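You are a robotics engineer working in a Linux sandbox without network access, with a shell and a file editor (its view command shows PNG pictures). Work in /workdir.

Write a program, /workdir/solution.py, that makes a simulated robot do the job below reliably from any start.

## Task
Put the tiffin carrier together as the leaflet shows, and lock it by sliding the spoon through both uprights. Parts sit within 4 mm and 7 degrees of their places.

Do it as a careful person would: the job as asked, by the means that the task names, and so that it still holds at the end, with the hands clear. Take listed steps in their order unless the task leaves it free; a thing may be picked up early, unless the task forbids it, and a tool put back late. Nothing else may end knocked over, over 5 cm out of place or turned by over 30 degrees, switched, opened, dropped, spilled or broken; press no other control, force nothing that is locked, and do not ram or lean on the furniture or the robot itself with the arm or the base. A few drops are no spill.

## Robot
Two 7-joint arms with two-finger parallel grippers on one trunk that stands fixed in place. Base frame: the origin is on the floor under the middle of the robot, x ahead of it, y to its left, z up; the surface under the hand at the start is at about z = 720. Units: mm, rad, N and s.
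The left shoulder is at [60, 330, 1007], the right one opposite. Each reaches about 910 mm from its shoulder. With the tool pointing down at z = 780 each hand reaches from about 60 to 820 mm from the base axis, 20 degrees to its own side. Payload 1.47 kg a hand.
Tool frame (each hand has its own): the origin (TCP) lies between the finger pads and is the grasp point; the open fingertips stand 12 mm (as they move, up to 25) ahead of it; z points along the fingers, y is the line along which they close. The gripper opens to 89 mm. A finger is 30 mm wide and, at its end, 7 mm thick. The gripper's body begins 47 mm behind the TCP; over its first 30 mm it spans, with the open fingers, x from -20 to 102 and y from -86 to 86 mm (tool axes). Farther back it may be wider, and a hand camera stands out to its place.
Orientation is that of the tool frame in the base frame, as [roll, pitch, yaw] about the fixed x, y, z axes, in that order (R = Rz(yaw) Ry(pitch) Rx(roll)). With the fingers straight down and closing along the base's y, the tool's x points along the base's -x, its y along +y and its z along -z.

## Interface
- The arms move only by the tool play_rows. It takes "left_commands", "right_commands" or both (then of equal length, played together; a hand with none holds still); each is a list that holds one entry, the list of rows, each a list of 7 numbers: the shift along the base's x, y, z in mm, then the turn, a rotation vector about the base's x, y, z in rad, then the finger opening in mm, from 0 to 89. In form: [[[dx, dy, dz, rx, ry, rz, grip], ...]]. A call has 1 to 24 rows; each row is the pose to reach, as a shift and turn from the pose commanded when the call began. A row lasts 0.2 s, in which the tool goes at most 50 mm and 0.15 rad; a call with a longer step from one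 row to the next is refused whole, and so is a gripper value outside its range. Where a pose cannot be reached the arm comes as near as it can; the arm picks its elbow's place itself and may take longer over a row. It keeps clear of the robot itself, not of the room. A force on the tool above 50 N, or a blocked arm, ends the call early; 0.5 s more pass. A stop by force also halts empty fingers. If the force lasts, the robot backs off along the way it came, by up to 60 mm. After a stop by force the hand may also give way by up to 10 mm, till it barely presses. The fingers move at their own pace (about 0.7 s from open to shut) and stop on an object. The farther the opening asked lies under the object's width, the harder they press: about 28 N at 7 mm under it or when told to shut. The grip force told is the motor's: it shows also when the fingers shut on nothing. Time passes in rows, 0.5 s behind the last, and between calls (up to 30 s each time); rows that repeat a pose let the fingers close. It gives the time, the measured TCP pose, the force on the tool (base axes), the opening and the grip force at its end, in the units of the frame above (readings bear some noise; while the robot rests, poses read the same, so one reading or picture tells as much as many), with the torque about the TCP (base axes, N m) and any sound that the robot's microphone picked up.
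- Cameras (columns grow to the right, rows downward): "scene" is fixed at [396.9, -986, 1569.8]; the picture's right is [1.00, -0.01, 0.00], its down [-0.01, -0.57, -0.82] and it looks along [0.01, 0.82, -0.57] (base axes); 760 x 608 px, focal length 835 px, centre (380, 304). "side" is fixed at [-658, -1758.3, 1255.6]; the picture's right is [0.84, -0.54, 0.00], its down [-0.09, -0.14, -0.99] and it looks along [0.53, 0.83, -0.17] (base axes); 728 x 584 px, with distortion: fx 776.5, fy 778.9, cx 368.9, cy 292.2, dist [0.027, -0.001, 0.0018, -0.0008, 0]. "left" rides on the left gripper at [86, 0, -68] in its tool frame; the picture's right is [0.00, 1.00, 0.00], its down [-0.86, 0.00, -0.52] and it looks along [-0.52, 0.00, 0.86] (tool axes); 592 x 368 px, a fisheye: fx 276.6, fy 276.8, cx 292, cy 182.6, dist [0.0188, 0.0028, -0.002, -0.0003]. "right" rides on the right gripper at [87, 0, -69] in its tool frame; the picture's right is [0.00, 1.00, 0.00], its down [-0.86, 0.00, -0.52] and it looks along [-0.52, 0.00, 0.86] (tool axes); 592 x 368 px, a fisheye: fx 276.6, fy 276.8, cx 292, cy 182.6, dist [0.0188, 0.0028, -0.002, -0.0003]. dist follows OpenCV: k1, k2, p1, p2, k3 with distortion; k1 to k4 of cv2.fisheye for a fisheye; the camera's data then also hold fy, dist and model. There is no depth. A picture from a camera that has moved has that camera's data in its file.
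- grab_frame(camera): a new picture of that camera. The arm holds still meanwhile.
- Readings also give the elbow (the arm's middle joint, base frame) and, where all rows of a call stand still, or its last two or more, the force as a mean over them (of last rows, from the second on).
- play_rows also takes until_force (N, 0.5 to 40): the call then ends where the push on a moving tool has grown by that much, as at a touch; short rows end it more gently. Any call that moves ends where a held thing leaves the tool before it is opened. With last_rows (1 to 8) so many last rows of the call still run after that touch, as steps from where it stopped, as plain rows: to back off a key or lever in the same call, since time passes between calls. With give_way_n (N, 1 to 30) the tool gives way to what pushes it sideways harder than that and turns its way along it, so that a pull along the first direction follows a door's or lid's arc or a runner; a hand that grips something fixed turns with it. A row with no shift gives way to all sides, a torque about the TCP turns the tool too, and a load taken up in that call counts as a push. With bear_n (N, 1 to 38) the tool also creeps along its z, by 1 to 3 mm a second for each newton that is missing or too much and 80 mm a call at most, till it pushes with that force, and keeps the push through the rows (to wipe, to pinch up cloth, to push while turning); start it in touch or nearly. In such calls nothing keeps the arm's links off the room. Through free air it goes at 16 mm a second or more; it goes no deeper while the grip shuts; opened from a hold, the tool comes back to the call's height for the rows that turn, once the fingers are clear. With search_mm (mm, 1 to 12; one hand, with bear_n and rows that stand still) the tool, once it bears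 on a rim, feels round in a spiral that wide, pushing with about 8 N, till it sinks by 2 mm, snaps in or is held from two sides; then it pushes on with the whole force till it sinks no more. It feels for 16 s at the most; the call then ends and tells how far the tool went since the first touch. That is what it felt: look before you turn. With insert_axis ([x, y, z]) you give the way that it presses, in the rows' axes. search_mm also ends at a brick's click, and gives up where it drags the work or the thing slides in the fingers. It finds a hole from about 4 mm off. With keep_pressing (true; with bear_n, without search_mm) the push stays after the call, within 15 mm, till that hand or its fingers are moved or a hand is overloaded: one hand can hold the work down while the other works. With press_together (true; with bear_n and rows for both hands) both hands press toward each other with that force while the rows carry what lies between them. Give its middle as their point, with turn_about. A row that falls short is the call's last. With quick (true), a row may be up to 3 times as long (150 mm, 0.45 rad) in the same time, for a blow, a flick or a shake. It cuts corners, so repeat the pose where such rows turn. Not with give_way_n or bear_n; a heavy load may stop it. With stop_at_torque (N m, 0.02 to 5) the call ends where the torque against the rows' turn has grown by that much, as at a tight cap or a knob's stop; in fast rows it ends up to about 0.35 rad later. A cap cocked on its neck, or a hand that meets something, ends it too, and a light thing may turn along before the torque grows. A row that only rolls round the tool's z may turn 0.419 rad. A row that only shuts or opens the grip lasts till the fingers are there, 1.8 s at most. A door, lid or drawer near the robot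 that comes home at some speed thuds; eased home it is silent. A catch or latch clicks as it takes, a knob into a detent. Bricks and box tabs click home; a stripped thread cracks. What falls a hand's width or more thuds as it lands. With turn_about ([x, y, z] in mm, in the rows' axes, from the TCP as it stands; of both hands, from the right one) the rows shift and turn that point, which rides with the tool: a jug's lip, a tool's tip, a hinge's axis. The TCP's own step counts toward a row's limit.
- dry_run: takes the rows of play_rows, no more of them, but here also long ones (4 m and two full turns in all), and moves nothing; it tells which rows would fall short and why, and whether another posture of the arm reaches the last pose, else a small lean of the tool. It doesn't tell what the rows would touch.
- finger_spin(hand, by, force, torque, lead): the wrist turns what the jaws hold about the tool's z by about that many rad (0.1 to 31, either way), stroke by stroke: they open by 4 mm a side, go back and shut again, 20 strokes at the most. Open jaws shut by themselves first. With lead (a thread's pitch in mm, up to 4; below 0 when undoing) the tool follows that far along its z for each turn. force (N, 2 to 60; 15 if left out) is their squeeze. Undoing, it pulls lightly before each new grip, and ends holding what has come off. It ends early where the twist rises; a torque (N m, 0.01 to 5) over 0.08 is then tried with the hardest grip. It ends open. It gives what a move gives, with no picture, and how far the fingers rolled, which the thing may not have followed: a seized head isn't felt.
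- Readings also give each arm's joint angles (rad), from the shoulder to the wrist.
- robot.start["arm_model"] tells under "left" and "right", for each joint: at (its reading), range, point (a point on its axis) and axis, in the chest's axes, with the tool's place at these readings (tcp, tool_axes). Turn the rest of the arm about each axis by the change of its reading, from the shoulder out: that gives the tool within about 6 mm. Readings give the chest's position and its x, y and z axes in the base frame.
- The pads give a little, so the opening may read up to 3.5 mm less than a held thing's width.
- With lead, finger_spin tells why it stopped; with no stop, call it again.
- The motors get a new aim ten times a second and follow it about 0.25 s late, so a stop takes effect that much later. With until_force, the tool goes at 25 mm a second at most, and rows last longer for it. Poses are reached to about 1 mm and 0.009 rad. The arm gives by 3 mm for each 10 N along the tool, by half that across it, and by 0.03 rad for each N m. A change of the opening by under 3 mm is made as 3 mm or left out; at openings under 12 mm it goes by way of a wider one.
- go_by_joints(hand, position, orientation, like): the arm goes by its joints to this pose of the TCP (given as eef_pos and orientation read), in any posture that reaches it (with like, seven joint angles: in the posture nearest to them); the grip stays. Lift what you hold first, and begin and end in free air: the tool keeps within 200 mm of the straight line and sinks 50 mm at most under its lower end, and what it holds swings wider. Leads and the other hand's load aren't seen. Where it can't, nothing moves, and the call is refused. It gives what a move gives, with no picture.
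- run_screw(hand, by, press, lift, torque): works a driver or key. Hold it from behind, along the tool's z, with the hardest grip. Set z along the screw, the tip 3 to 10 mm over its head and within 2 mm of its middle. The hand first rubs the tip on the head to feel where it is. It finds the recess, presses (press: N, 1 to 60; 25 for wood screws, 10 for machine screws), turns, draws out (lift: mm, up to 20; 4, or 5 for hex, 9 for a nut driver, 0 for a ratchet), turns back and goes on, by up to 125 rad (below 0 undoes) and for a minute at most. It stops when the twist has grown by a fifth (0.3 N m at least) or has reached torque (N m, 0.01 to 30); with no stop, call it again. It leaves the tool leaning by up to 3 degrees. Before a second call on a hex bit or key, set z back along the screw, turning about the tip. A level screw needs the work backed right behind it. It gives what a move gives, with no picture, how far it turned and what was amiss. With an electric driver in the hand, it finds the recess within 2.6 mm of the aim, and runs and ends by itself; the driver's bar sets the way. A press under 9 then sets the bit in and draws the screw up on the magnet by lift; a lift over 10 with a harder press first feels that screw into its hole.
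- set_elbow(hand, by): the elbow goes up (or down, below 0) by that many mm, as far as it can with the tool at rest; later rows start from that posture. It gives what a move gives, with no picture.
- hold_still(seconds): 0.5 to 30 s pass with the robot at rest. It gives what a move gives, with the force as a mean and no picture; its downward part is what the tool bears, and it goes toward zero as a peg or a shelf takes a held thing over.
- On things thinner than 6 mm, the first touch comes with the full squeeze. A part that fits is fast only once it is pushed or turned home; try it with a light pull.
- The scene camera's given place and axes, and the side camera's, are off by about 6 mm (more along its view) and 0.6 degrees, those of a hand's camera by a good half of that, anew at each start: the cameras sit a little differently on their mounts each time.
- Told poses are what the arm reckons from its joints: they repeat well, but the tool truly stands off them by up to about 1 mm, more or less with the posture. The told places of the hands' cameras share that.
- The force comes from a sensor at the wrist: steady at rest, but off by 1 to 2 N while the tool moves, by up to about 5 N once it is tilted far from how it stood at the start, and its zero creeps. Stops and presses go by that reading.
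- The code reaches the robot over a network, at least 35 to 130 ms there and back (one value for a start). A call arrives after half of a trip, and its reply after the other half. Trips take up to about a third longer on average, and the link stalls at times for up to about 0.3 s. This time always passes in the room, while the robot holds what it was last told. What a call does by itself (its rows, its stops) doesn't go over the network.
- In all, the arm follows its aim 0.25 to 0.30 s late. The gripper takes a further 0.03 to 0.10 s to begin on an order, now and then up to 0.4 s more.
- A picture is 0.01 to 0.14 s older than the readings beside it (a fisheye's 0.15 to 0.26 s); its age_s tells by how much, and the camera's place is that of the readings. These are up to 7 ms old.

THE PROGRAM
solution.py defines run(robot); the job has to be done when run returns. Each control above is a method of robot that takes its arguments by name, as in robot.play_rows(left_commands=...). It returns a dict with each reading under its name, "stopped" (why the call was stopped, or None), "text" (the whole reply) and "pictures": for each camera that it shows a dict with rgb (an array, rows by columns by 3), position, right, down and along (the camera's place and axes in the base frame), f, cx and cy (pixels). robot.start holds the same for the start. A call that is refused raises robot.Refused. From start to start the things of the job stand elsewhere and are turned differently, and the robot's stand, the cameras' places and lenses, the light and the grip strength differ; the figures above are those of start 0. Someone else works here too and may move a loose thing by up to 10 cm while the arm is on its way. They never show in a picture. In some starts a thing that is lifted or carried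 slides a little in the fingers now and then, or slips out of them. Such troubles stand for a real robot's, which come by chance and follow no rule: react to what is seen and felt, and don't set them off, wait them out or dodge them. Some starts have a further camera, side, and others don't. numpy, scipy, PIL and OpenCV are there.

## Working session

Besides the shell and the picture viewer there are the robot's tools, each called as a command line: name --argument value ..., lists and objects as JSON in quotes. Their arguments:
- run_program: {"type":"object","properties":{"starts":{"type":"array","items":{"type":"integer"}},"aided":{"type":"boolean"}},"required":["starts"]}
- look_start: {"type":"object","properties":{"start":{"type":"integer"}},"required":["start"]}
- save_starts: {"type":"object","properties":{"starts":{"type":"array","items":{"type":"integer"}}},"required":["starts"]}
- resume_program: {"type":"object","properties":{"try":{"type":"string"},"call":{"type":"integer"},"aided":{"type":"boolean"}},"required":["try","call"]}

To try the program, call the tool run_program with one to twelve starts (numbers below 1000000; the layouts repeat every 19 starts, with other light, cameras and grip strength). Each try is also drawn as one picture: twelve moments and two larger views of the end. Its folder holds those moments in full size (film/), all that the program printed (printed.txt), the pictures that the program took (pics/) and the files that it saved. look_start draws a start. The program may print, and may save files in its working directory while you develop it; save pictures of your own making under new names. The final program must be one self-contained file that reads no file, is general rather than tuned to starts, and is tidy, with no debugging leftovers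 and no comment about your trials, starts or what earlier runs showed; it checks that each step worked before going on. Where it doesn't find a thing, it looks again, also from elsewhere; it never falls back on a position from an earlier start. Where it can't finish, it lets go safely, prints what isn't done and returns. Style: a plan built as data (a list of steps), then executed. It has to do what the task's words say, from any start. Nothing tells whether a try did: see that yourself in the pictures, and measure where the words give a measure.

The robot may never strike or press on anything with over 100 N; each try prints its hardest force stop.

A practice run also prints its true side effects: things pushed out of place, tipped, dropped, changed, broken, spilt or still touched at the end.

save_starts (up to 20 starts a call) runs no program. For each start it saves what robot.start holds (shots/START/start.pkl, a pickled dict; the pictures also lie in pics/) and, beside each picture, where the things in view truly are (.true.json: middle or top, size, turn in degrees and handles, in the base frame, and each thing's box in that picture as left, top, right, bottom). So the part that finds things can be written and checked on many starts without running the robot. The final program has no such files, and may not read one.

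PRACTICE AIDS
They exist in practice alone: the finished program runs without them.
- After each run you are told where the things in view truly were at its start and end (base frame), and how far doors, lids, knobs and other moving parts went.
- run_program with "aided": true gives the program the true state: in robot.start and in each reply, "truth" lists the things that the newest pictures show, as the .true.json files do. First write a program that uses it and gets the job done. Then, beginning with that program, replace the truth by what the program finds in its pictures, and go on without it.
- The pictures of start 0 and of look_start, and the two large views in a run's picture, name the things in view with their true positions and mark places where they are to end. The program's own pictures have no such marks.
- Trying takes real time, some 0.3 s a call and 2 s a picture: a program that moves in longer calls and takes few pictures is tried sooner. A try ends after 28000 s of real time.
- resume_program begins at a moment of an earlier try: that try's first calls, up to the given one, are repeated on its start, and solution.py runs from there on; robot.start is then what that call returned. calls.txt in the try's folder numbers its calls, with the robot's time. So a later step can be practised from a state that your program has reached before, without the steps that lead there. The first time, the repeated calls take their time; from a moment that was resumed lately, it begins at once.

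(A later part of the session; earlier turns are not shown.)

```bash
cd /workdir; wc -l src/*.py; ls runs | tail -30
```

```text
  441 src/a_geometry.py
  264 src/b_vision.py
  193 src/c_parts.py
  226 src/d_hand.py
  682 src/e_job.py
 1806 total
020_start125
020_start126
020_start127
020_start128
020_start129
020_start130
021_start124
021_start125
021_start128
021_start131
021_start132
021_start133
021_start134
021_start135
021_start136
021_start137
021_start138
021_start139
022_start140
022_start141
022_start142
022_start143
022_start144
022_start145
022_start146
022_start147
022_start148
022_start149
022_start150
022_start151
```

```bash
cd /workdir; cat src/a_geometry.py src/b_vision.py
```

```text
"""Assemble a three-tier tiffin carrier and lock it with its spoon.

PLAN lists the leaflet's steps. Every part is found by fitting an edge model of
it to pictures of the hand cameras, which calibrate themselves on the fingers and
the parts. One arm works at a time. A part's pose in the fingers is measured anew
at each stage of its way, and each step is checked before the next one begins.

Units are mm, rad and N. A pose is a 4 x 4 matrix.
"""
import contextlib
import itertools
from collections import Counter
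from dataclasses import dataclass, replace

import cv2
import numpy as np
from numpy.linalg import inv, norm
from scipy.spatial import Delaunay
from scipy.spatial.distance import cdist
from scipy.spatial.transform import Rotation

TABLE = 720.0                           # height of the table top
UP = np.array([0.0, 0.0, 1.0])


class Setback(Exception):
    """Something went otherwise than planned; the step may be tried again."""


class OutOfReach(Setback):
    """An arm has fallen short of the pose that was asked."""


class Stuck(Exception):
    """The job cannot be finished."""


# ---------------------------------------------------------------- geometry

def cheapest(options):
    """The (cost, choice) that costs least."""
    return min(options, key=lambda option: option[0], default=(np.inf, None))


def affordable(options, count):
    """So many of the (cost, ...) that cost least, without those that are impossible."""
    return sorted((option for option in options if option[0] < np.inf), key=lambda option: option[0])[:count]


def unit(v):
    return v / (norm(v, axis=-1, keepdims=True) + 1e-12)


def wrap(angle, period=2 * np.pi):
    return (angle + period / 2) % period - period / 2


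def pose(shift=(0, 0, 0), turn=(0, 0, 0)):
    T = np.eye(4)
    T[:3, :3] = Rotation.from_rotvec(turn).as_matrix()
    T[:3, 3] = shift
    return T


def level(position, yaw=0.0):
    return pose(position, (0, 0, yaw))


def pointing_down(position, yaw, lean=0.0):
    """Tool pose with the camera's side toward yaw; lean tips the fingers toward that side."""
    return level(position, yaw) @ rolled(np.pi) @ pose(turn=(0, lean, 0))


def apply(T, points):
    return points @ T[:3, :3].T + T[:3, 3]


def rotvec(R):
    return Rotation.from_matrix(R[:3, :3]).as_rotvec()


def yaw_of(T):
    return np.arctan2(T[1, 0], T[0, 0])


def tilt_of(T):
    return np.arccos(np.clip(T[2, 2], -1, 1))


def slant_of(tool):
    """How far a tool is from pointing down."""
    return np.pi - tilt_of(tool)


def rolled(angle):
    return pose(turn=(angle, 0, 0))


def turned(angle):
    return pose(turn=(0, 0, angle))


def heading(position, along):
    """The pose with its x in this direction and its y level."""
    return level(position, np.arctan2(along[1], along[0])) @ pose(turn=(0, -np.arcsin(unit(along)[2]), 0))


def unrolled(T):
    return heading(T[:3, 3], T[:3, 0])


def drawn_back(tool, distance):
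    return tool @ pose(-distance * UP)


def raised(T, height):
    return pose(height * UP) @ T


def at_height(T, z):
    return raised(T, z - T[2, 3])


def gap(A, B):
    return norm(A[:3, 3] - B[:3, 3])


def around(T, reach=130):
    """A region of the table: x0, x1, y0, y1."""
    return T[0, 3] - reach, T[0, 3] + reach, T[1, 3] - reach, T[1, 3] + reach


def inside(region, T):
    return region[0] < T[0, 3] < region[1] and region[2] < T[1, 3] < region[3]


def nudged(T, step):
    """T shifted by step[:3] and turned about its own origin by step[3:], in base axes."""
    out = pose(T[:3, 3] + step[:3], step[3:])
    out[:3, :3] = out[:3, :3] @ T[:3, :3]
    return out


def difference(A, B):
    """The step that nudges B onto A."""
    return np.r_[A[:3, 3] - B[:3, 3], rotvec(A[:3, :3] @ B[:3, :3].T)]


# ---------------------------------------------------------------- edge models

class Shape:
    """A thing's edges, as sample points, and the simple solids that hide what lies behind it.

    A sample has a point, a tangent and either the normals of the two faces that meet
    there or, on a round body, the radius by which the outline stands off the point.
    Samples come in groups, each of which has to be confirmed for a fit to convince.
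    """

    def __init__(self, spacing=2.0):
        self.spacing = spacing
        self.group = 0
        self.samples = np.zeros((0, 14))
        self.solids = np.zeros((0, 9))

    def add(self, points, tangents, face_a=0, face_b=0, radius=0):
        rows = np.zeros((len(points), 14))
        rows[:, 0:3], rows[:, 3:6], rows[:, 6:9], rows[:, 9:12] = points, tangents, face_a, face_b
        rows[:, 12], rows[:, 13] = radius, self.group
        self.samples = np.vstack([self.samples, rows])

    def line(self, a, b, face_a=0, face_b=0, radius=0):
        a, b = np.array(a, float), np.array(b, float)
        count = max(1, int(norm(b - a) / self.spacing - 0.3))
        self.add(np.linspace(a, b, count + 2)[1:-1], unit(b - a), face_a, face_b, radius)

    def rod(self, a, b, radius):
        self.line(a, b, radius=radius)
        self.line(a, b, radius=-radius)

    def ring(self, radius, z, facing=1, outward=1):
        angles = np.linspace(0, 2 * np.pi, int(12 + 1.6 * radius), endpoint=False)
        out = np.column_stack([np.cos(angles), np.sin(angles), 0 * angles])
        self.add(radius * out + z * UP, np.cross(UP, out), outward * out, facing * UP)

    def plate(self, corners, low, high, axes=(0, 1, 2), skip=(), hole=False):
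        """The edges of both faces of a convex polygon that is extruded from low to high."""
        basis, corners = np.eye(3)[list(axes)], np.array(corners, float)
        for i, (a, b) in enumerate(zip(corners, np.roll(corners, -1, 0))):
            if i in skip:
                continue
            side = unit(np.array([b[1] - a[1], a[0] - b[0]]))
            side *= np.sign(side @ (a - corners.mean(0))) * (-1 if hole else 1)
            for h, facing in ((low, np.sign(low - high)), (high, np.sign(high - low))):
                self.line(np.r_[a, h] @ basis, np.r_[b, h] @ basis, np.r_[side, 0] @ basis, facing * basis[2])

    def slotted(self, outer, slot, low, high, axes=(0, 1, 2), skip=(3,)):
        """A strip with a slot in it; outer and slot are (start, end, half width)."""
        for (a, b, w), hole in ((outer, False), (slot, True)):
            self.plate([(a, -w), (b, -w), (b, w), (a, w)], low, high, axes, () if hole else skip, hole)
        basis, (a, b, w) = np.eye(3)[list(axes)], outer
        for u0, u1, v0, v1 in ((a, slot[0], -w, w), (slot[1], b, -w, w), (a, b, slot[2], w), (a, b, -w, -slot[2])):
            self.box(np.array([u0, v0, low]) @ basis, np.array([u1, v1, high]) @ basis)

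    def box(self, a, b, rounded=(0, 0, 0)):
        """A solid box, or a cylinder that is round across the two axes marked in rounded."""
        self.solids = np.vstack([self.solids, np.r_[np.minimum(a, b) + 0.15, np.maximum(a, b) - 0.15, rounded]])

    def drum(self, radius, low, high):
        self.box((-radius, -radius, low), (radius, radius, high), (1, 1, 0))

    def hides(self, points, eye):
        """Which points have one of the solids between them and the eye (own frame)."""
        hidden = np.zeros(len(points), bool)
        ray = eye - points
        ray[np.abs(ray) < 1e-9] = 1e-9
        low, high, rounded = self.solids[:, 0:3], self.solids[:, 3:6], self.solids[:, 6:9]
        near = np.flatnonzero(np.less(*self.crossing(points, ray, low.min(0), high.max(0))))
        p, d = points[near, None], ray[near, None]
        enter, leave = self.crossing(p, d, low, high)
        p, d = (p - (low + high) / 2) * 2 * rounded / (high - low), d * 2 * rounded / (high - low)
        closest = np.clip(-(p * d).sum(-1) / ((d * d).sum(-1) + 1e-12), enter, np.maximum(enter, leave))
        hidden[near] = ((enter < leave) & (norm(p + closest[..., None] * d, axis=-1) < 1)).any(1)
        return hidden

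    @staticmethod
    def crossing(start, ray, low, high):
        a, b = (low - start) / ray, (high - start) / ray
        return (np.maximum(np.minimum(a, b).max(-1), 0.4 / norm(ray, axis=-1)),
                np.minimum(np.maximum(a, b).min(-1), 1))

    def outline(self, eye):
        """Points, tangents, weights and groups of the edges that the eye sees (own frame)."""
        s = self.samples
        toward = unit(eye - s[:, 0:3])
        a, b = (s[:, 6:9] * toward).sum(1), (s[:, 9:12] * toward).sum(1)
        points = s[:, 0:3] + s[:, 12:13] * unit(np.cross(s[:, 3:6], toward))
        weights = np.where((s[:, 12] != 0) | (a * b < 0), 1.0, np.where(a > 0, 0.3, 0.0))
        shown = np.flatnonzero(weights)
        if len(self.solids):
            shown = shown[~self.hides(points[shown], eye)]
        return points[shown], s[shown, 3:6], weights[shown], s[shown, 13].astype(int)

    def clearance(self, points):
        """How far the nearest of the points is from the solids (own frame)."""
        low, high, rounded = self.solids[:, 0:3], self.solids[:, 3:6], self.solids[:, 6:9]
        off, half = np.abs(points[:, None] - (low + high) / 2), (high - low) / 2
        flat = norm(np.maximum(off - half, 0) * (1 - rounded), axis=-1)
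        radial = np.maximum(norm(off * rounded, axis=-1) - (half * rounded).max(1), 0)
        return np.hypot(flat, radial).min(initial=np.inf)

    def joined(self, other, shift):
        """This shape with the other one standing in it at that place."""
        s = Shape()
        s.samples = np.vstack([self.samples, other.samples + np.r_[shift, np.zeros(11)]])
        s.solids = np.vstack([self.solids, other.solids + np.r_[shift, shift, 0, 0, 0]])
        return s

    def bulk(self, spacing=12.0):
        """Points that fill the solids, for judging clearance."""
        clouds = []
        for solid in self.solids:
            low, high, rounded = solid[0:3], solid[3:6], solid[6:9]
            axes = [np.linspace(-1, 1, 2 + int(size / spacing)) for size in high - low]
            cloud = np.stack(np.meshgrid(*axes), -1).reshape(-1, 3)
            cloud /= 1 + rounded * (np.maximum(norm(cloud * rounded, axis=1, keepdims=True), 1) - 1)
            clouds.append((low + high) / 2 + cloud * (high - low) / 2)
        return np.vstack(clouds)


# A part's origin is the middle of its foot; x runs through its slots, or toward the spoon's bowl.
UPRIGHT_TOP, BOWL_X, SPOON_TIP_X = 198.0, 71.7, -94.0


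def frame_shape():
    s = Shape()
    s.ring(45.9, 3.4)
    s.ring(45.9, 0, facing=-1)
    s.drum(45.9, 0, 3.4)
    for k in (-1, 1):
        inner, outer, w = k * 58.2, k * 60.9, 7.85
        s.group = 0
        s.plate([(k * 47, -w), (inner, -w), (inner, w), (k * 47, w)], 0, 3.4, skip=(1, 3))
        s.box((k * 40, -w, 0), (inner, w, 3.4))
        s.group = 1
        s.slotted((2, 185.9, w), (172.3, 181.7, 5.3), inner, outer, (2, 1, 0), skip=(1, 3))
        s.plate([(185.9, -w), (197.9, -2.9), (197.9, 2.9), (185.9, w)], inner, outer, (2, 1, 0), skip=(3,))
        s.box((inner, -4, 185.9), (outer, 4, 197.9))
    return s


def tin_shape(height):
    s = Shape()
    s.ring(51.9, height)
    s.ring(49.85, height, outward=-1)
    s.ring(51.9, height - 3.5, facing=-1)
    s.ring(51.9, 6.7, facing=-1)
    s.rod((0, 0, 6), (0, 0, height - 5), 51.9)
    s.drum(51.9, 6.7, height - 0.4)
    s.group = 1
    for k in (-1, 1):
        s.slotted((k * 52, k * 66, 12.4), (k * 55.9, k * 63.2, 9.65), height - 15.6, height - 9.3)
    return s


def lid_shape():
    s = Shape()
    s.ring(52.6, 8.6)
    s.ring(52.6, 7, facing=-1)
    s.drum(52.6, 7, 8.6)
    s.group = 1
    s.ring(10.5, 25)
    s.ring(8.5, 8.6, facing=-1)
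    s.rod((0, 0, 17), (0, 0, 25), 10.5)
    s.drum(10.5, 16, 25)
    s.drum(8.5, 8.6, 16)
    return s


def handle_shape():
    s = Shape()
    angles = np.arange(24) * np.pi / 12
    out = np.column_stack([0 * angles, np.cos(angles), np.sin(angles)])
    s.rod((-36, 0, 65.1), (36, 0, 65.1), 7.8)
    s.box((-36, -7.5, 57.6), (36, 7.5, 72.6), (0, 1, 1))
    for k in (-1, 1):
        s.group = 0
        around, chamfer = np.cross((1, 0, 0), out), unit(out + (k, 0, 0))
        s.add(7.8 * out + (k * 35.9, 0, 65.1), around, out, chamfer)
        s.add(6.4 * out + (k * 37.5, 0, 65.1), around, chamfer, (k, 0, 0))
        for j in (-1, 1):
            s.rod((k * 45.9, j * 11.4, 22.6), (k * 45.9, j * 11.4, 37.9), 1.9)
            s.rod((k * 45.9, j * 11.4, 37.9), (k * 37.3, j * 4.5, 57.1), 1.9)
        s.plate([(0, -14.1), (k * 48, -14.1), (k * 48, 14.1), (0, 14.1)], 20.6, 22.6, skip=(1, 3))
        s.box((0, -14.1, 20.6), (k * 48, 14.1, 22.6))
        s.plate([(0, -19.8), (19.5, -19.8), (19.5, 19.8), (0, 19.8)], k * 36.7, k * 39.1, (2, 1, 0), skip=(3,))
        s.box((k * 36.7, -19.8, 0), (k * 39.1, 19.8, 19.5))
        s.group = 1
        s.slotted((k * 48, k * 68, 14.1), (k * 55.9, k * 63.3, 9.6), 20.6, 22.6)
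    return s


def spoon_shape():
    """The origin lies on the shaft's axis."""
    s = Shape()
    s.plate([(49, -3.9), (-86, -3.9), (-86, 3.9), (49, 3.9)], -1, 1, skip=(1, 3))
    s.box((-86, -3.9, -1), (52, 3.9, 1))
    s.box((BOWL_X - 19, -12, -4), (BOWL_X + 19, 12, 0), (1, 1, 0))
    s.group = 1
    angles = np.linspace(-2.7, 2.7, 50)
    c, n = np.cos(angles), np.sin(angles)
    s.add(np.column_stack([BOWL_X + 21 * c, 14.1 * n, 1 + 0 * c]),
          unit(np.column_stack([-21 * n, 14.1 * c, 0 * c])), radius=0.01)
    s.group, s.spacing = 0, 0.7
    for k in (-1, 1):
        s.line((-86, k * 3.9, 0.6), (SPOON_TIP_X, k * 2.2, 0.6), radius=0.01)
    s.spacing = 0.4
    s.line((SPOON_TIP_X, -2, 0.6), (SPOON_TIP_X, 2, 0.6), radius=0.01)
    return s


def spoon_profile_shape():
    """The spoon as seen edge-on; the second group is the underside of its bowl."""
    s = Shape()
    for z in (-1, 1):
        s.line((-86, 0, z), (49, 0, z), radius=0.01)
    s.line((BOWL_X - 21, 0, 1), (BOWL_X + 21, 0, 1), radius=0.01)
    s.group = 1
    angles = np.linspace(-1, 1, 30)
    c, n = np.cos(angles), np.sin(angles)
    s.add(np.column_stack([BOWL_X + 21 * n, 0 * c, 1 - 5.6 * c]),
          unit(np.column_stack([21 * c, 0 * c, 5.6 * n])), radius=0.01)
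    return s


def spoon_rest_shape():
    """Its solids, in the frame of the spoon that lies on it."""
    s = Shape()
    s.box((-96, -16, -25.6), (50, 16, -19))
    s.box((50, -13, -25.6), (75, 13, -22))
    for x in (-72, 40):
        s.box((x, -16, -19), (x + 10, 16, -1))
    return s


def on_leaflet(x, up):
    """A point of the leaflet's board, from the middle of its lower edge; y runs to the back."""
    return np.array([x, 0.485 * up, 2 + 0.875 * up])


def leaflet_shape():
    s = Shape(8.0)
    border, panels = (210, (2, 302), (-210, 210)), (202, (97, 185, 271), (-202, -101, 0, 101))
    for group, (half_width, rows, columns) in enumerate((border, panels)):
        s.group = group
        for up in rows:
            s.line(on_leaflet(-half_width, up), on_leaflet(half_width, up), radius=0.01)
        for x in columns:
            s.line(on_leaflet(x, rows[0]), on_leaflet(x, rows[-1]), radius=0.01)
    for up in range(2, 303, 15):
        s.box(on_leaflet(-210, up) + (0, 1, -2), on_leaflet(210, up) + (0, 3, 0))
    return s


def finger_tip(opening):
    """How far the fingertips stand ahead of the TCP."""
    return np.interp(opening, (0, 20, 50, 70, 89), (23.8, 24.8, 22.8, 18.7, 12.0))


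def lowest_point(tool, opening):
    """Height of the fingers' lowest corner, from this opening down to a narrow one."""
    corners = [(x, y * (opening / 2 + 7), finger_tip(20)) for x in (-15, 15) for y in (-1, 1)]
    return apply(tool, np.array(corners))[:, 2].min()


def hand_shape(opening, whole=False):
    """The gripper's solids in the tool frame; if whole, with its wrist and camera."""
    s, half, tip = Shape(), opening / 2, finger_tip(opening)
    for k in (-1, 1):
        s.box((-17, k * (half - 0.5), tip - 14), (16, k * (half + 8.5), tip))
        s.box((-17, k * (half - 0.5), tip - 48), (16, k * (half + 15), tip - 12))
        s.box((-17, k * min(half - 1, 12), -50), (17, k * (half + 24), tip - 36))
        s.box((-17, k * half, -62), (17, k * (half + 44), tip - 48))
    s.box((-26, -58, -80), (26, 58, -44))
    if whole:
        s.box((-31, -54, -115), (31, 54, -75))
        s.box((-14, -60, -175), (14, 60, -75))
        s.drum(43, -240, -100)
        s.box((-66, -22, -130), (-30, 22, -76))
        s.box((68, -18, -100), (104, 18, -47))
        s.box((40, -12, -150), (90, 12, -80))
    return s


def open_fingers_shape():
    """Straight outlines of the fully open fingers, as the hand's own camera sees them."""
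    s = Shape(1.0)
    for k in (-1, 1):
        for a, b in (((-12, 45.5, 12.23), (11, 45.5, 12.23)), ((-16.58, 45.5, 10), (-16.58, 45.5, -18)),
                     ((14.82, 52.25, 9.7), (14.82, 52.25, -0.3)), ((14.82, 48, 10.68), (14.82, 52, 10.68))):
            s.line(np.multiply(a, (1, k, 1)), np.multiply(b, (1, k, 1)), radius=1e-6)
    return s


# ---------------------------------------------------------------- pictures

class Camera:
    """A hand's fisheye camera at one pose of the tool."""

    def __init__(self, hand, tool):
        self.hand, self.tool = hand, tool
        self.own = [(hand_shape(hand.opening), tool)]           # what rides along and blocks the view
        self.load = [(hand.held.shape, tool @ hand.hold)] if hand.held else []

    @property
    def pose(self):
        return self.tool @ self.hand.mount

    def project(self, points):
        lens, T = self.hand.lens, self.pose
        p = (points - T[:3, 3]) @ T[:3, :3]
        r = np.hypot(p[..., 0], p[..., 1]) + 1e-9
        angle = np.minimum(np.arctan2(r, p[..., 2]), 1.5)
        scale = angle * np.polyval(np.r_[lens["dist"][::-1], 1], angle * angle) / r
        return p[..., :2] * scale[..., None] * (lens["f"], lens["fy"]) + (lens["cx"], lens["cy"])

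    def sees(self, points, blockers=()):
        """Which points lie in the picture, with none of the blockers (shape, pose) before them."""
        lens, pixels = self.hand.lens, self.project(points)
        seen = ((pixels > 3) & (pixels < np.subtract(lens["rgb"].shape[1::-1], 4))).all(1)
        seen &= norm(pixels - (lens["cx"], lens["cy"]), axis=1) < 1.04 * lens["f"]
        for shape, T in blockers:
            back = inv(T)
            seen[seen] = ~shape.hides(apply(back, points[seen]), apply(back, self.pose[:3, 3]))
        return seen


class View(Camera):
    """A picture, kept as brightness and two colour contrasts."""

    CHANNELS = np.array([[0.33, 0.34, 0.33], [0.9, 0, -0.9], [-0.5, 1, -0.5]])

    def __init__(self, hand, rgb):
        super().__init__(hand, hand.tool)
        self.rgb = rgb
        pixels = rgb[10:230:4, 60:-60:4].reshape(-1, 3)
        self.table_colour = np.median(pixels[pixels.sum(1) >= np.median(pixels.sum(1))], axis=0) + 1
        contrasts = (rgb * (165 / self.table_colour.mean())) @ self.CHANNELS.T
        self.image = cv2.GaussianBlur(contrasts.astype(np.float32), (0, 0), 0.7)

    def sample(self, pixels, how=cv2.INTER_LINEAR):
        return cv2.remap(self.image, pixels.astype(np.float32), None, how, borderMode=cv2.BORDER_REPLICATE)

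    def nearest_edges(self, pixels, normals, reach):
        """Offset along each normal of the likeliest edge, and its strength from 0 to 1."""
        span = np.ceil(2.5 * reach + 1.5)
        steps = np.arange(-span, span + 0.1, 0.5)
        across = pixels[:, None] + steps[:, None] * normals[:, None]
        along = (normals[:, ::-1] * (1, -1))[:, None]
        before, middle, after = (self.sample(across + k * along, cv2.INTER_CUBIC) for k in (-1.2, 0, 1.2))
        profile = (before + middle + after) / 3
        slope = norm(profile[:, 2:] - profile[:, :-2], axis=2)
        sideways = norm(after - before, axis=2)[:, 2:-2] / 2.4
        a, b, c, steps = slope[:, :-2], slope[:, 1:-1], slope[:, 2:], steps[2:-2]
        strength = ((b >= a) & (b > c)) * b * b / (b * b + 16 + 4 * sideways * sideways)
        best = np.arange(len(pixels)), (strength * np.exp(-0.5 * (steps / reach) ** 2)).argmax(1)
        a, b, c = a[best], b[best], c[best]
        return steps[best[1]] + np.clip(0.25 * (a - c) / (a - 2 * b + c - 1e-9), -0.25, 0.25), strength[best]


class Match:
    """A shape's visible edges at one pose, each paired with an edge of the picture."""

    def __init__(self, shape, T, view, reach, blockers):
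        eye = view.pose[:3, 3]
        points, tangents, weights, groups = shape.outline(apply(inv(T), eye))
        points = apply(T, points)
        seen = view.sees(points, blockers)
        self.points, self.weights, self.groups = points[seen], weights[seen], groups[seen]
        self.offsets = self.trust = self.agreement = np.zeros(0)
        self.slopes = np.zeros((0, 3))
        if not seen.any():
            return
        self.pixels = view.project(self.points)
        motion = np.stack([view.project(self.points + 0.01 * axis) - self.pixels for axis in np.eye(3)], 1) / 0.01
        along = np.einsum("nij,ni->nj", motion, tangents[seen] @ T[:3, :3].T)
        normals = unit(along[:, ::-1] * (1, -1))
        self.weights = self.weights * np.minimum(norm(along, axis=1), 1.5) / 1.5
        self.slopes = np.einsum("nij,nj->ni", motion, normals)
        self.offsets, strength = view.nearest_edges(self.pixels, normals, reach)
        self.trust = self.weights * strength / (1 + (self.offsets / (0.7 * reach)) ** 2)
        self.agreement = self.weights * strength * np.exp(-0.5 * (self.offsets / reach) ** 2)

    def jacobian(self, centre):
        """Pixels per shift of the points and per turn about centre."""
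        return np.hstack([self.slopes, np.cross(self.points - centre, self.slopes)])


@dataclass
class Fit:
    pose: np.ndarray
    shown: np.ndarray                   # by group, how much of the edges is in view
    confirmed: np.ndarray               # and how much of that the pictures confirm

    @property
    def seen(self):
        return self.shown.sum()

    @property
    def merit(self):
        """The confirmed share, ruled by the worse group; a hidden group counts as middling."""
        return 1 / np.mean((self.shown + 3) / (self.confirmed + 1.2)) if self.seen > 30 else 0.0

    @property
    def evidence(self):
        """Like merit, but it counts for less where most of the thing would be hidden."""
        return self.seen * (self.merit - 0.25)

    @property
    def best_share(self):
        return (self.confirmed / (self.shown + 3)).max()


def rate(shape, T, views, blockers, reach=1.0):
    matches = [Match(shape, T, view, reach, blockers(view)) for view in views]
    weights, agreement, groups = (np.concatenate([getattr(m, name) for m in matches])
                                  for name in ("weights", "agreement", "groups"))
    return Fit(T, np.bincount(groups, weights, 2), np.bincount(groups, agreement, 2))


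def fit(shape, start, views, blockers, spread, reaches=(3, 2, 1.5, 1, 1, 1), expected=None):
    """Move the shape onto the pictures' edges; spread says how far it may stray from the expected pose."""
    T, prior = start, np.diag(1 / np.square(spread))
    for reach in reaches:
        H, b = prior.copy(), prior @ difference(start if expected is None else expected, T)
        for view in views:
            match = Match(shape, T, view, reach, blockers(view))
            J = match.jacobian(T[:3, 3])
            H += J.T @ (J * match.trust[:, None]) / reach ** 2
            b += J.T @ (match.trust * match.offsets) / reach ** 2
        T = nudged(T, np.linalg.solve(H, b))
    return rate(shape, T, views, blockers)


def promising(shape, poses, views, blockers, count, reach=3.0):
    return sorted(poses, key=lambda T: -rate(shape, T, views, blockers, reach).merit)[:count]


def best_of(fits):
    return max(fits, key=lambda f: f.merit, default=Fit(None, np.zeros(2), np.zeros(2)))


def loose_fits(shape, guesses, views, blockers, count):
    """Fits that start from so many of the most promising guesses."""
    return [fit(shape, T, views, blockers, LOOSE, (5, 3, 2, 1.5, 1, 1, 1))
            for T in promising(shape, guesses, views, blockers, count)]


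def calibrate(hand, views, landmarks, reaches):
    """Correct the hand's camera mount by its open fingers and by things that stand still.

    A landmark is (shape, pose, blockers); the thing's place and yaw are left free.
    """
    fingers, free = open_fingers_shape(), [0, 1, 5]
    prior = np.diag(1 / np.square([5, 5, 8, 0.007, 0.007, 0.007]))

    def mount_jacobian(match, view):
        return -match.jacobian(view.pose[:3, 3]) @ np.kron(np.eye(2), view.pose[:3, :3])

    for reach in reaches:
        error = inv(hand.told_mount) @ hand.mount
        H, b = prior.copy(), -prior @ difference(error, np.eye(4))
        for view in views:
            match = Match(fingers, view.tool, view, reach, ())
            J, trust = mount_jacobian(match, view), match.trust / len(views) / reach ** 2
            H += J.T @ (J * trust[:, None])
            b += J.T @ (trust * match.offsets)
        for shape, T, blockers in landmarks:
            T = fit(shape, T, views, blockers, ON_TABLE, (2, reach)).pose
            joint_H, joint_b = np.diag([0] * 6 + [0.01, 0.01, 10]), np.zeros(9)
            for view in views:
                match = Match(shape, T, view, reach, blockers(view))
                J = np.hstack([mount_jacobian(match, view), match.jacobian(T[:3, 3])[:, free]])
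                joint_H += 0.1 * J.T @ (J * match.trust[:, None])
                joint_b += 0.1 * J.T @ (match.trust * match.offsets)
            coupling = joint_H[:6, 6:] @ inv(joint_H[6:, 6:])
            H += joint_H[:6, :6] - coupling @ joint_H[6:, :6]
            b += joint_b[:6] - coupling @ joint_b[6:]
        step = np.linalg.solve(H, b)
        hand.mount = hand.mount @ pose(step[:3], step[3:])


ON_TABLE = (8, 8, 0.02, 1e-4, 1e-4, 0.15)           # spreads for fit
PERCHED = (6, 6, 1, 0.03, 0.03, 0.05)
SHIFTED = (3, 3, 3, 0.001, 0.001, 0.001)
SNUG = (0.3, 0.3, 0.3, 0.006, 0.006, 0.006)
SLID = (1.2, 1.2, 1.2, 0.03, 0.03, 0.03)
LOOSE = (6, 6, 6, 0.12, 0.12, 0.15)
GRID, DIRECTIONS = 2.0, 12                          # cell size and edge directions of a search


def edge_maps(views, xs, ys, z):
    """For each edge direction, how much the views agree on an edge at each cell of a level plane."""
    cells = np.stack([*np.meshgrid(xs, ys), np.full((len(ys), len(xs)), z)], -1)
    total, count = np.zeros((DIRECTIONS, len(ys), len(xs)), np.float32), 0.5
    for view in views:
        coarse = cells[::4, ::4]
        rays = view.pose[:3, 3] - coarse
        usable = view.sees(coarse.reshape(-1, 3), view.own + view.load).reshape(coarse.shape[:2])
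        usable = (usable * np.clip(4 * (unit(rays)[..., 2] - 0.4), 0, 1)).astype(np.float32)
        usable = cv2.resize(cv2.erode(usable, np.ones((3, 3))), cells.shape[1::-1])
        flat = view.sample(view.project(cells))
        gx, gy = (cv2.Sobel(flat, cv2.CV_32F, i, 1 - i, scale=0.125) for i in (1, 0))
        xx, yy, xy = (gx * gx).sum(2), (gy * gy).sum(2), (gx * gy).sum(2)
        facing = np.arctan2(2 * xy, xx - yy) / 2
        strength = (xx + yy) / (xx + yy + 25)
        for k in range(DIRECTIONS):
            edge = cv2.dilate(strength * np.cos(facing - k * np.pi / DIRECTIONS) ** 12, np.ones((2, 2)))
            total[k] += usable * (cv2.GaussianBlur(edge, (0, 0), 0.7) - cv2.blur(edge, (13, 13)))
        count = count + usable
    return total / count


def plan_peaks(plan, yaws, views, region, count):
    """The level poses on the table, within region, at which the plan's edges show best in the views.

    plan lists groups (height above the table, marks), which all have to show. A mark is x, y and
    the angle of the edge's normal.
    """
    margin = int(max(norm(marks[:, :2], axis=1).max() for _, marks in plan) / GRID) + 2
    xs = np.arange(region[0] - margin * GRID, region[1] + margin * GRID, GRID)
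    ys = np.arange(region[2] - margin * GRID, region[3] + margin * GRID, GRID)
    maps = {height: edge_maps(views, xs, ys, TABLE + height) for height in dict(plan)}
    rows, columns = len(ys) - 2 * margin, len(xs) - 2 * margin
    best, best_yaw = np.full((rows, columns), -np.inf, np.float32), np.zeros((rows, columns))
    for yaw in yaws:
        total = 1
        for height, marks in plan:
            cells = np.rint(marks[:, :2] @ turned(yaw)[:2, :2].T / GRID).astype(int) + margin
            bins = np.rint((marks[:, 2] + yaw) * DIRECTIONS / np.pi).astype(int) % DIRECTIONS
            shown = sum(maps[height][k, j:j + rows, i:i + columns] for (i, j), k in zip(cells, bins))
            total = total * np.maximum(shown / len(marks) + 0.01, 0)
        best_yaw[total > best] = yaw
        best = np.maximum(best, total)
    peaks = []
    for _ in range(count):
        j, i = np.unravel_index(best.argmax(), best.shape)
        peaks.append(level((xs[i + margin] - GRID / 2, ys[j + margin] - GRID / 2, TABLE), best_yaw[j, i]))
        best[max(j - 7, 0):j + 8, max(i - 7, 0):i + 8] = -np.inf
    return peaks


TINTS = {"steel": (-0.04, -0.10), "green": (-0.17, -0.05), "yellow": (0.08, 0.16), "red": (0.22, -0.02)}


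def colour_at(points, views):
    """The tint, as log ratios red/green and green/blue against the table, that most of the points show."""
    shades = []
    for view in views:
        pixels = np.rint(view.project(points[view.sees(points, view.own + view.load)])).astype(int)
        shades.append(-np.diff(np.log((view.rgb[pixels[:, 1], pixels[:, 0]] + 4.0) / view.table_colour)))
    shades = np.vstack(shades) - TINTS["steel"]
    votes = {name: np.sum((unit(shades) @ unit(np.subtract(tint, TINTS["steel"])) > 0.9)
                          & (norm(shades, axis=1) > 0.09)) for name, tint in TINTS.items()}
    name = max(votes, key=votes.get)
    return name if votes[name] > 0.2 * len(shades) else "steel"
```

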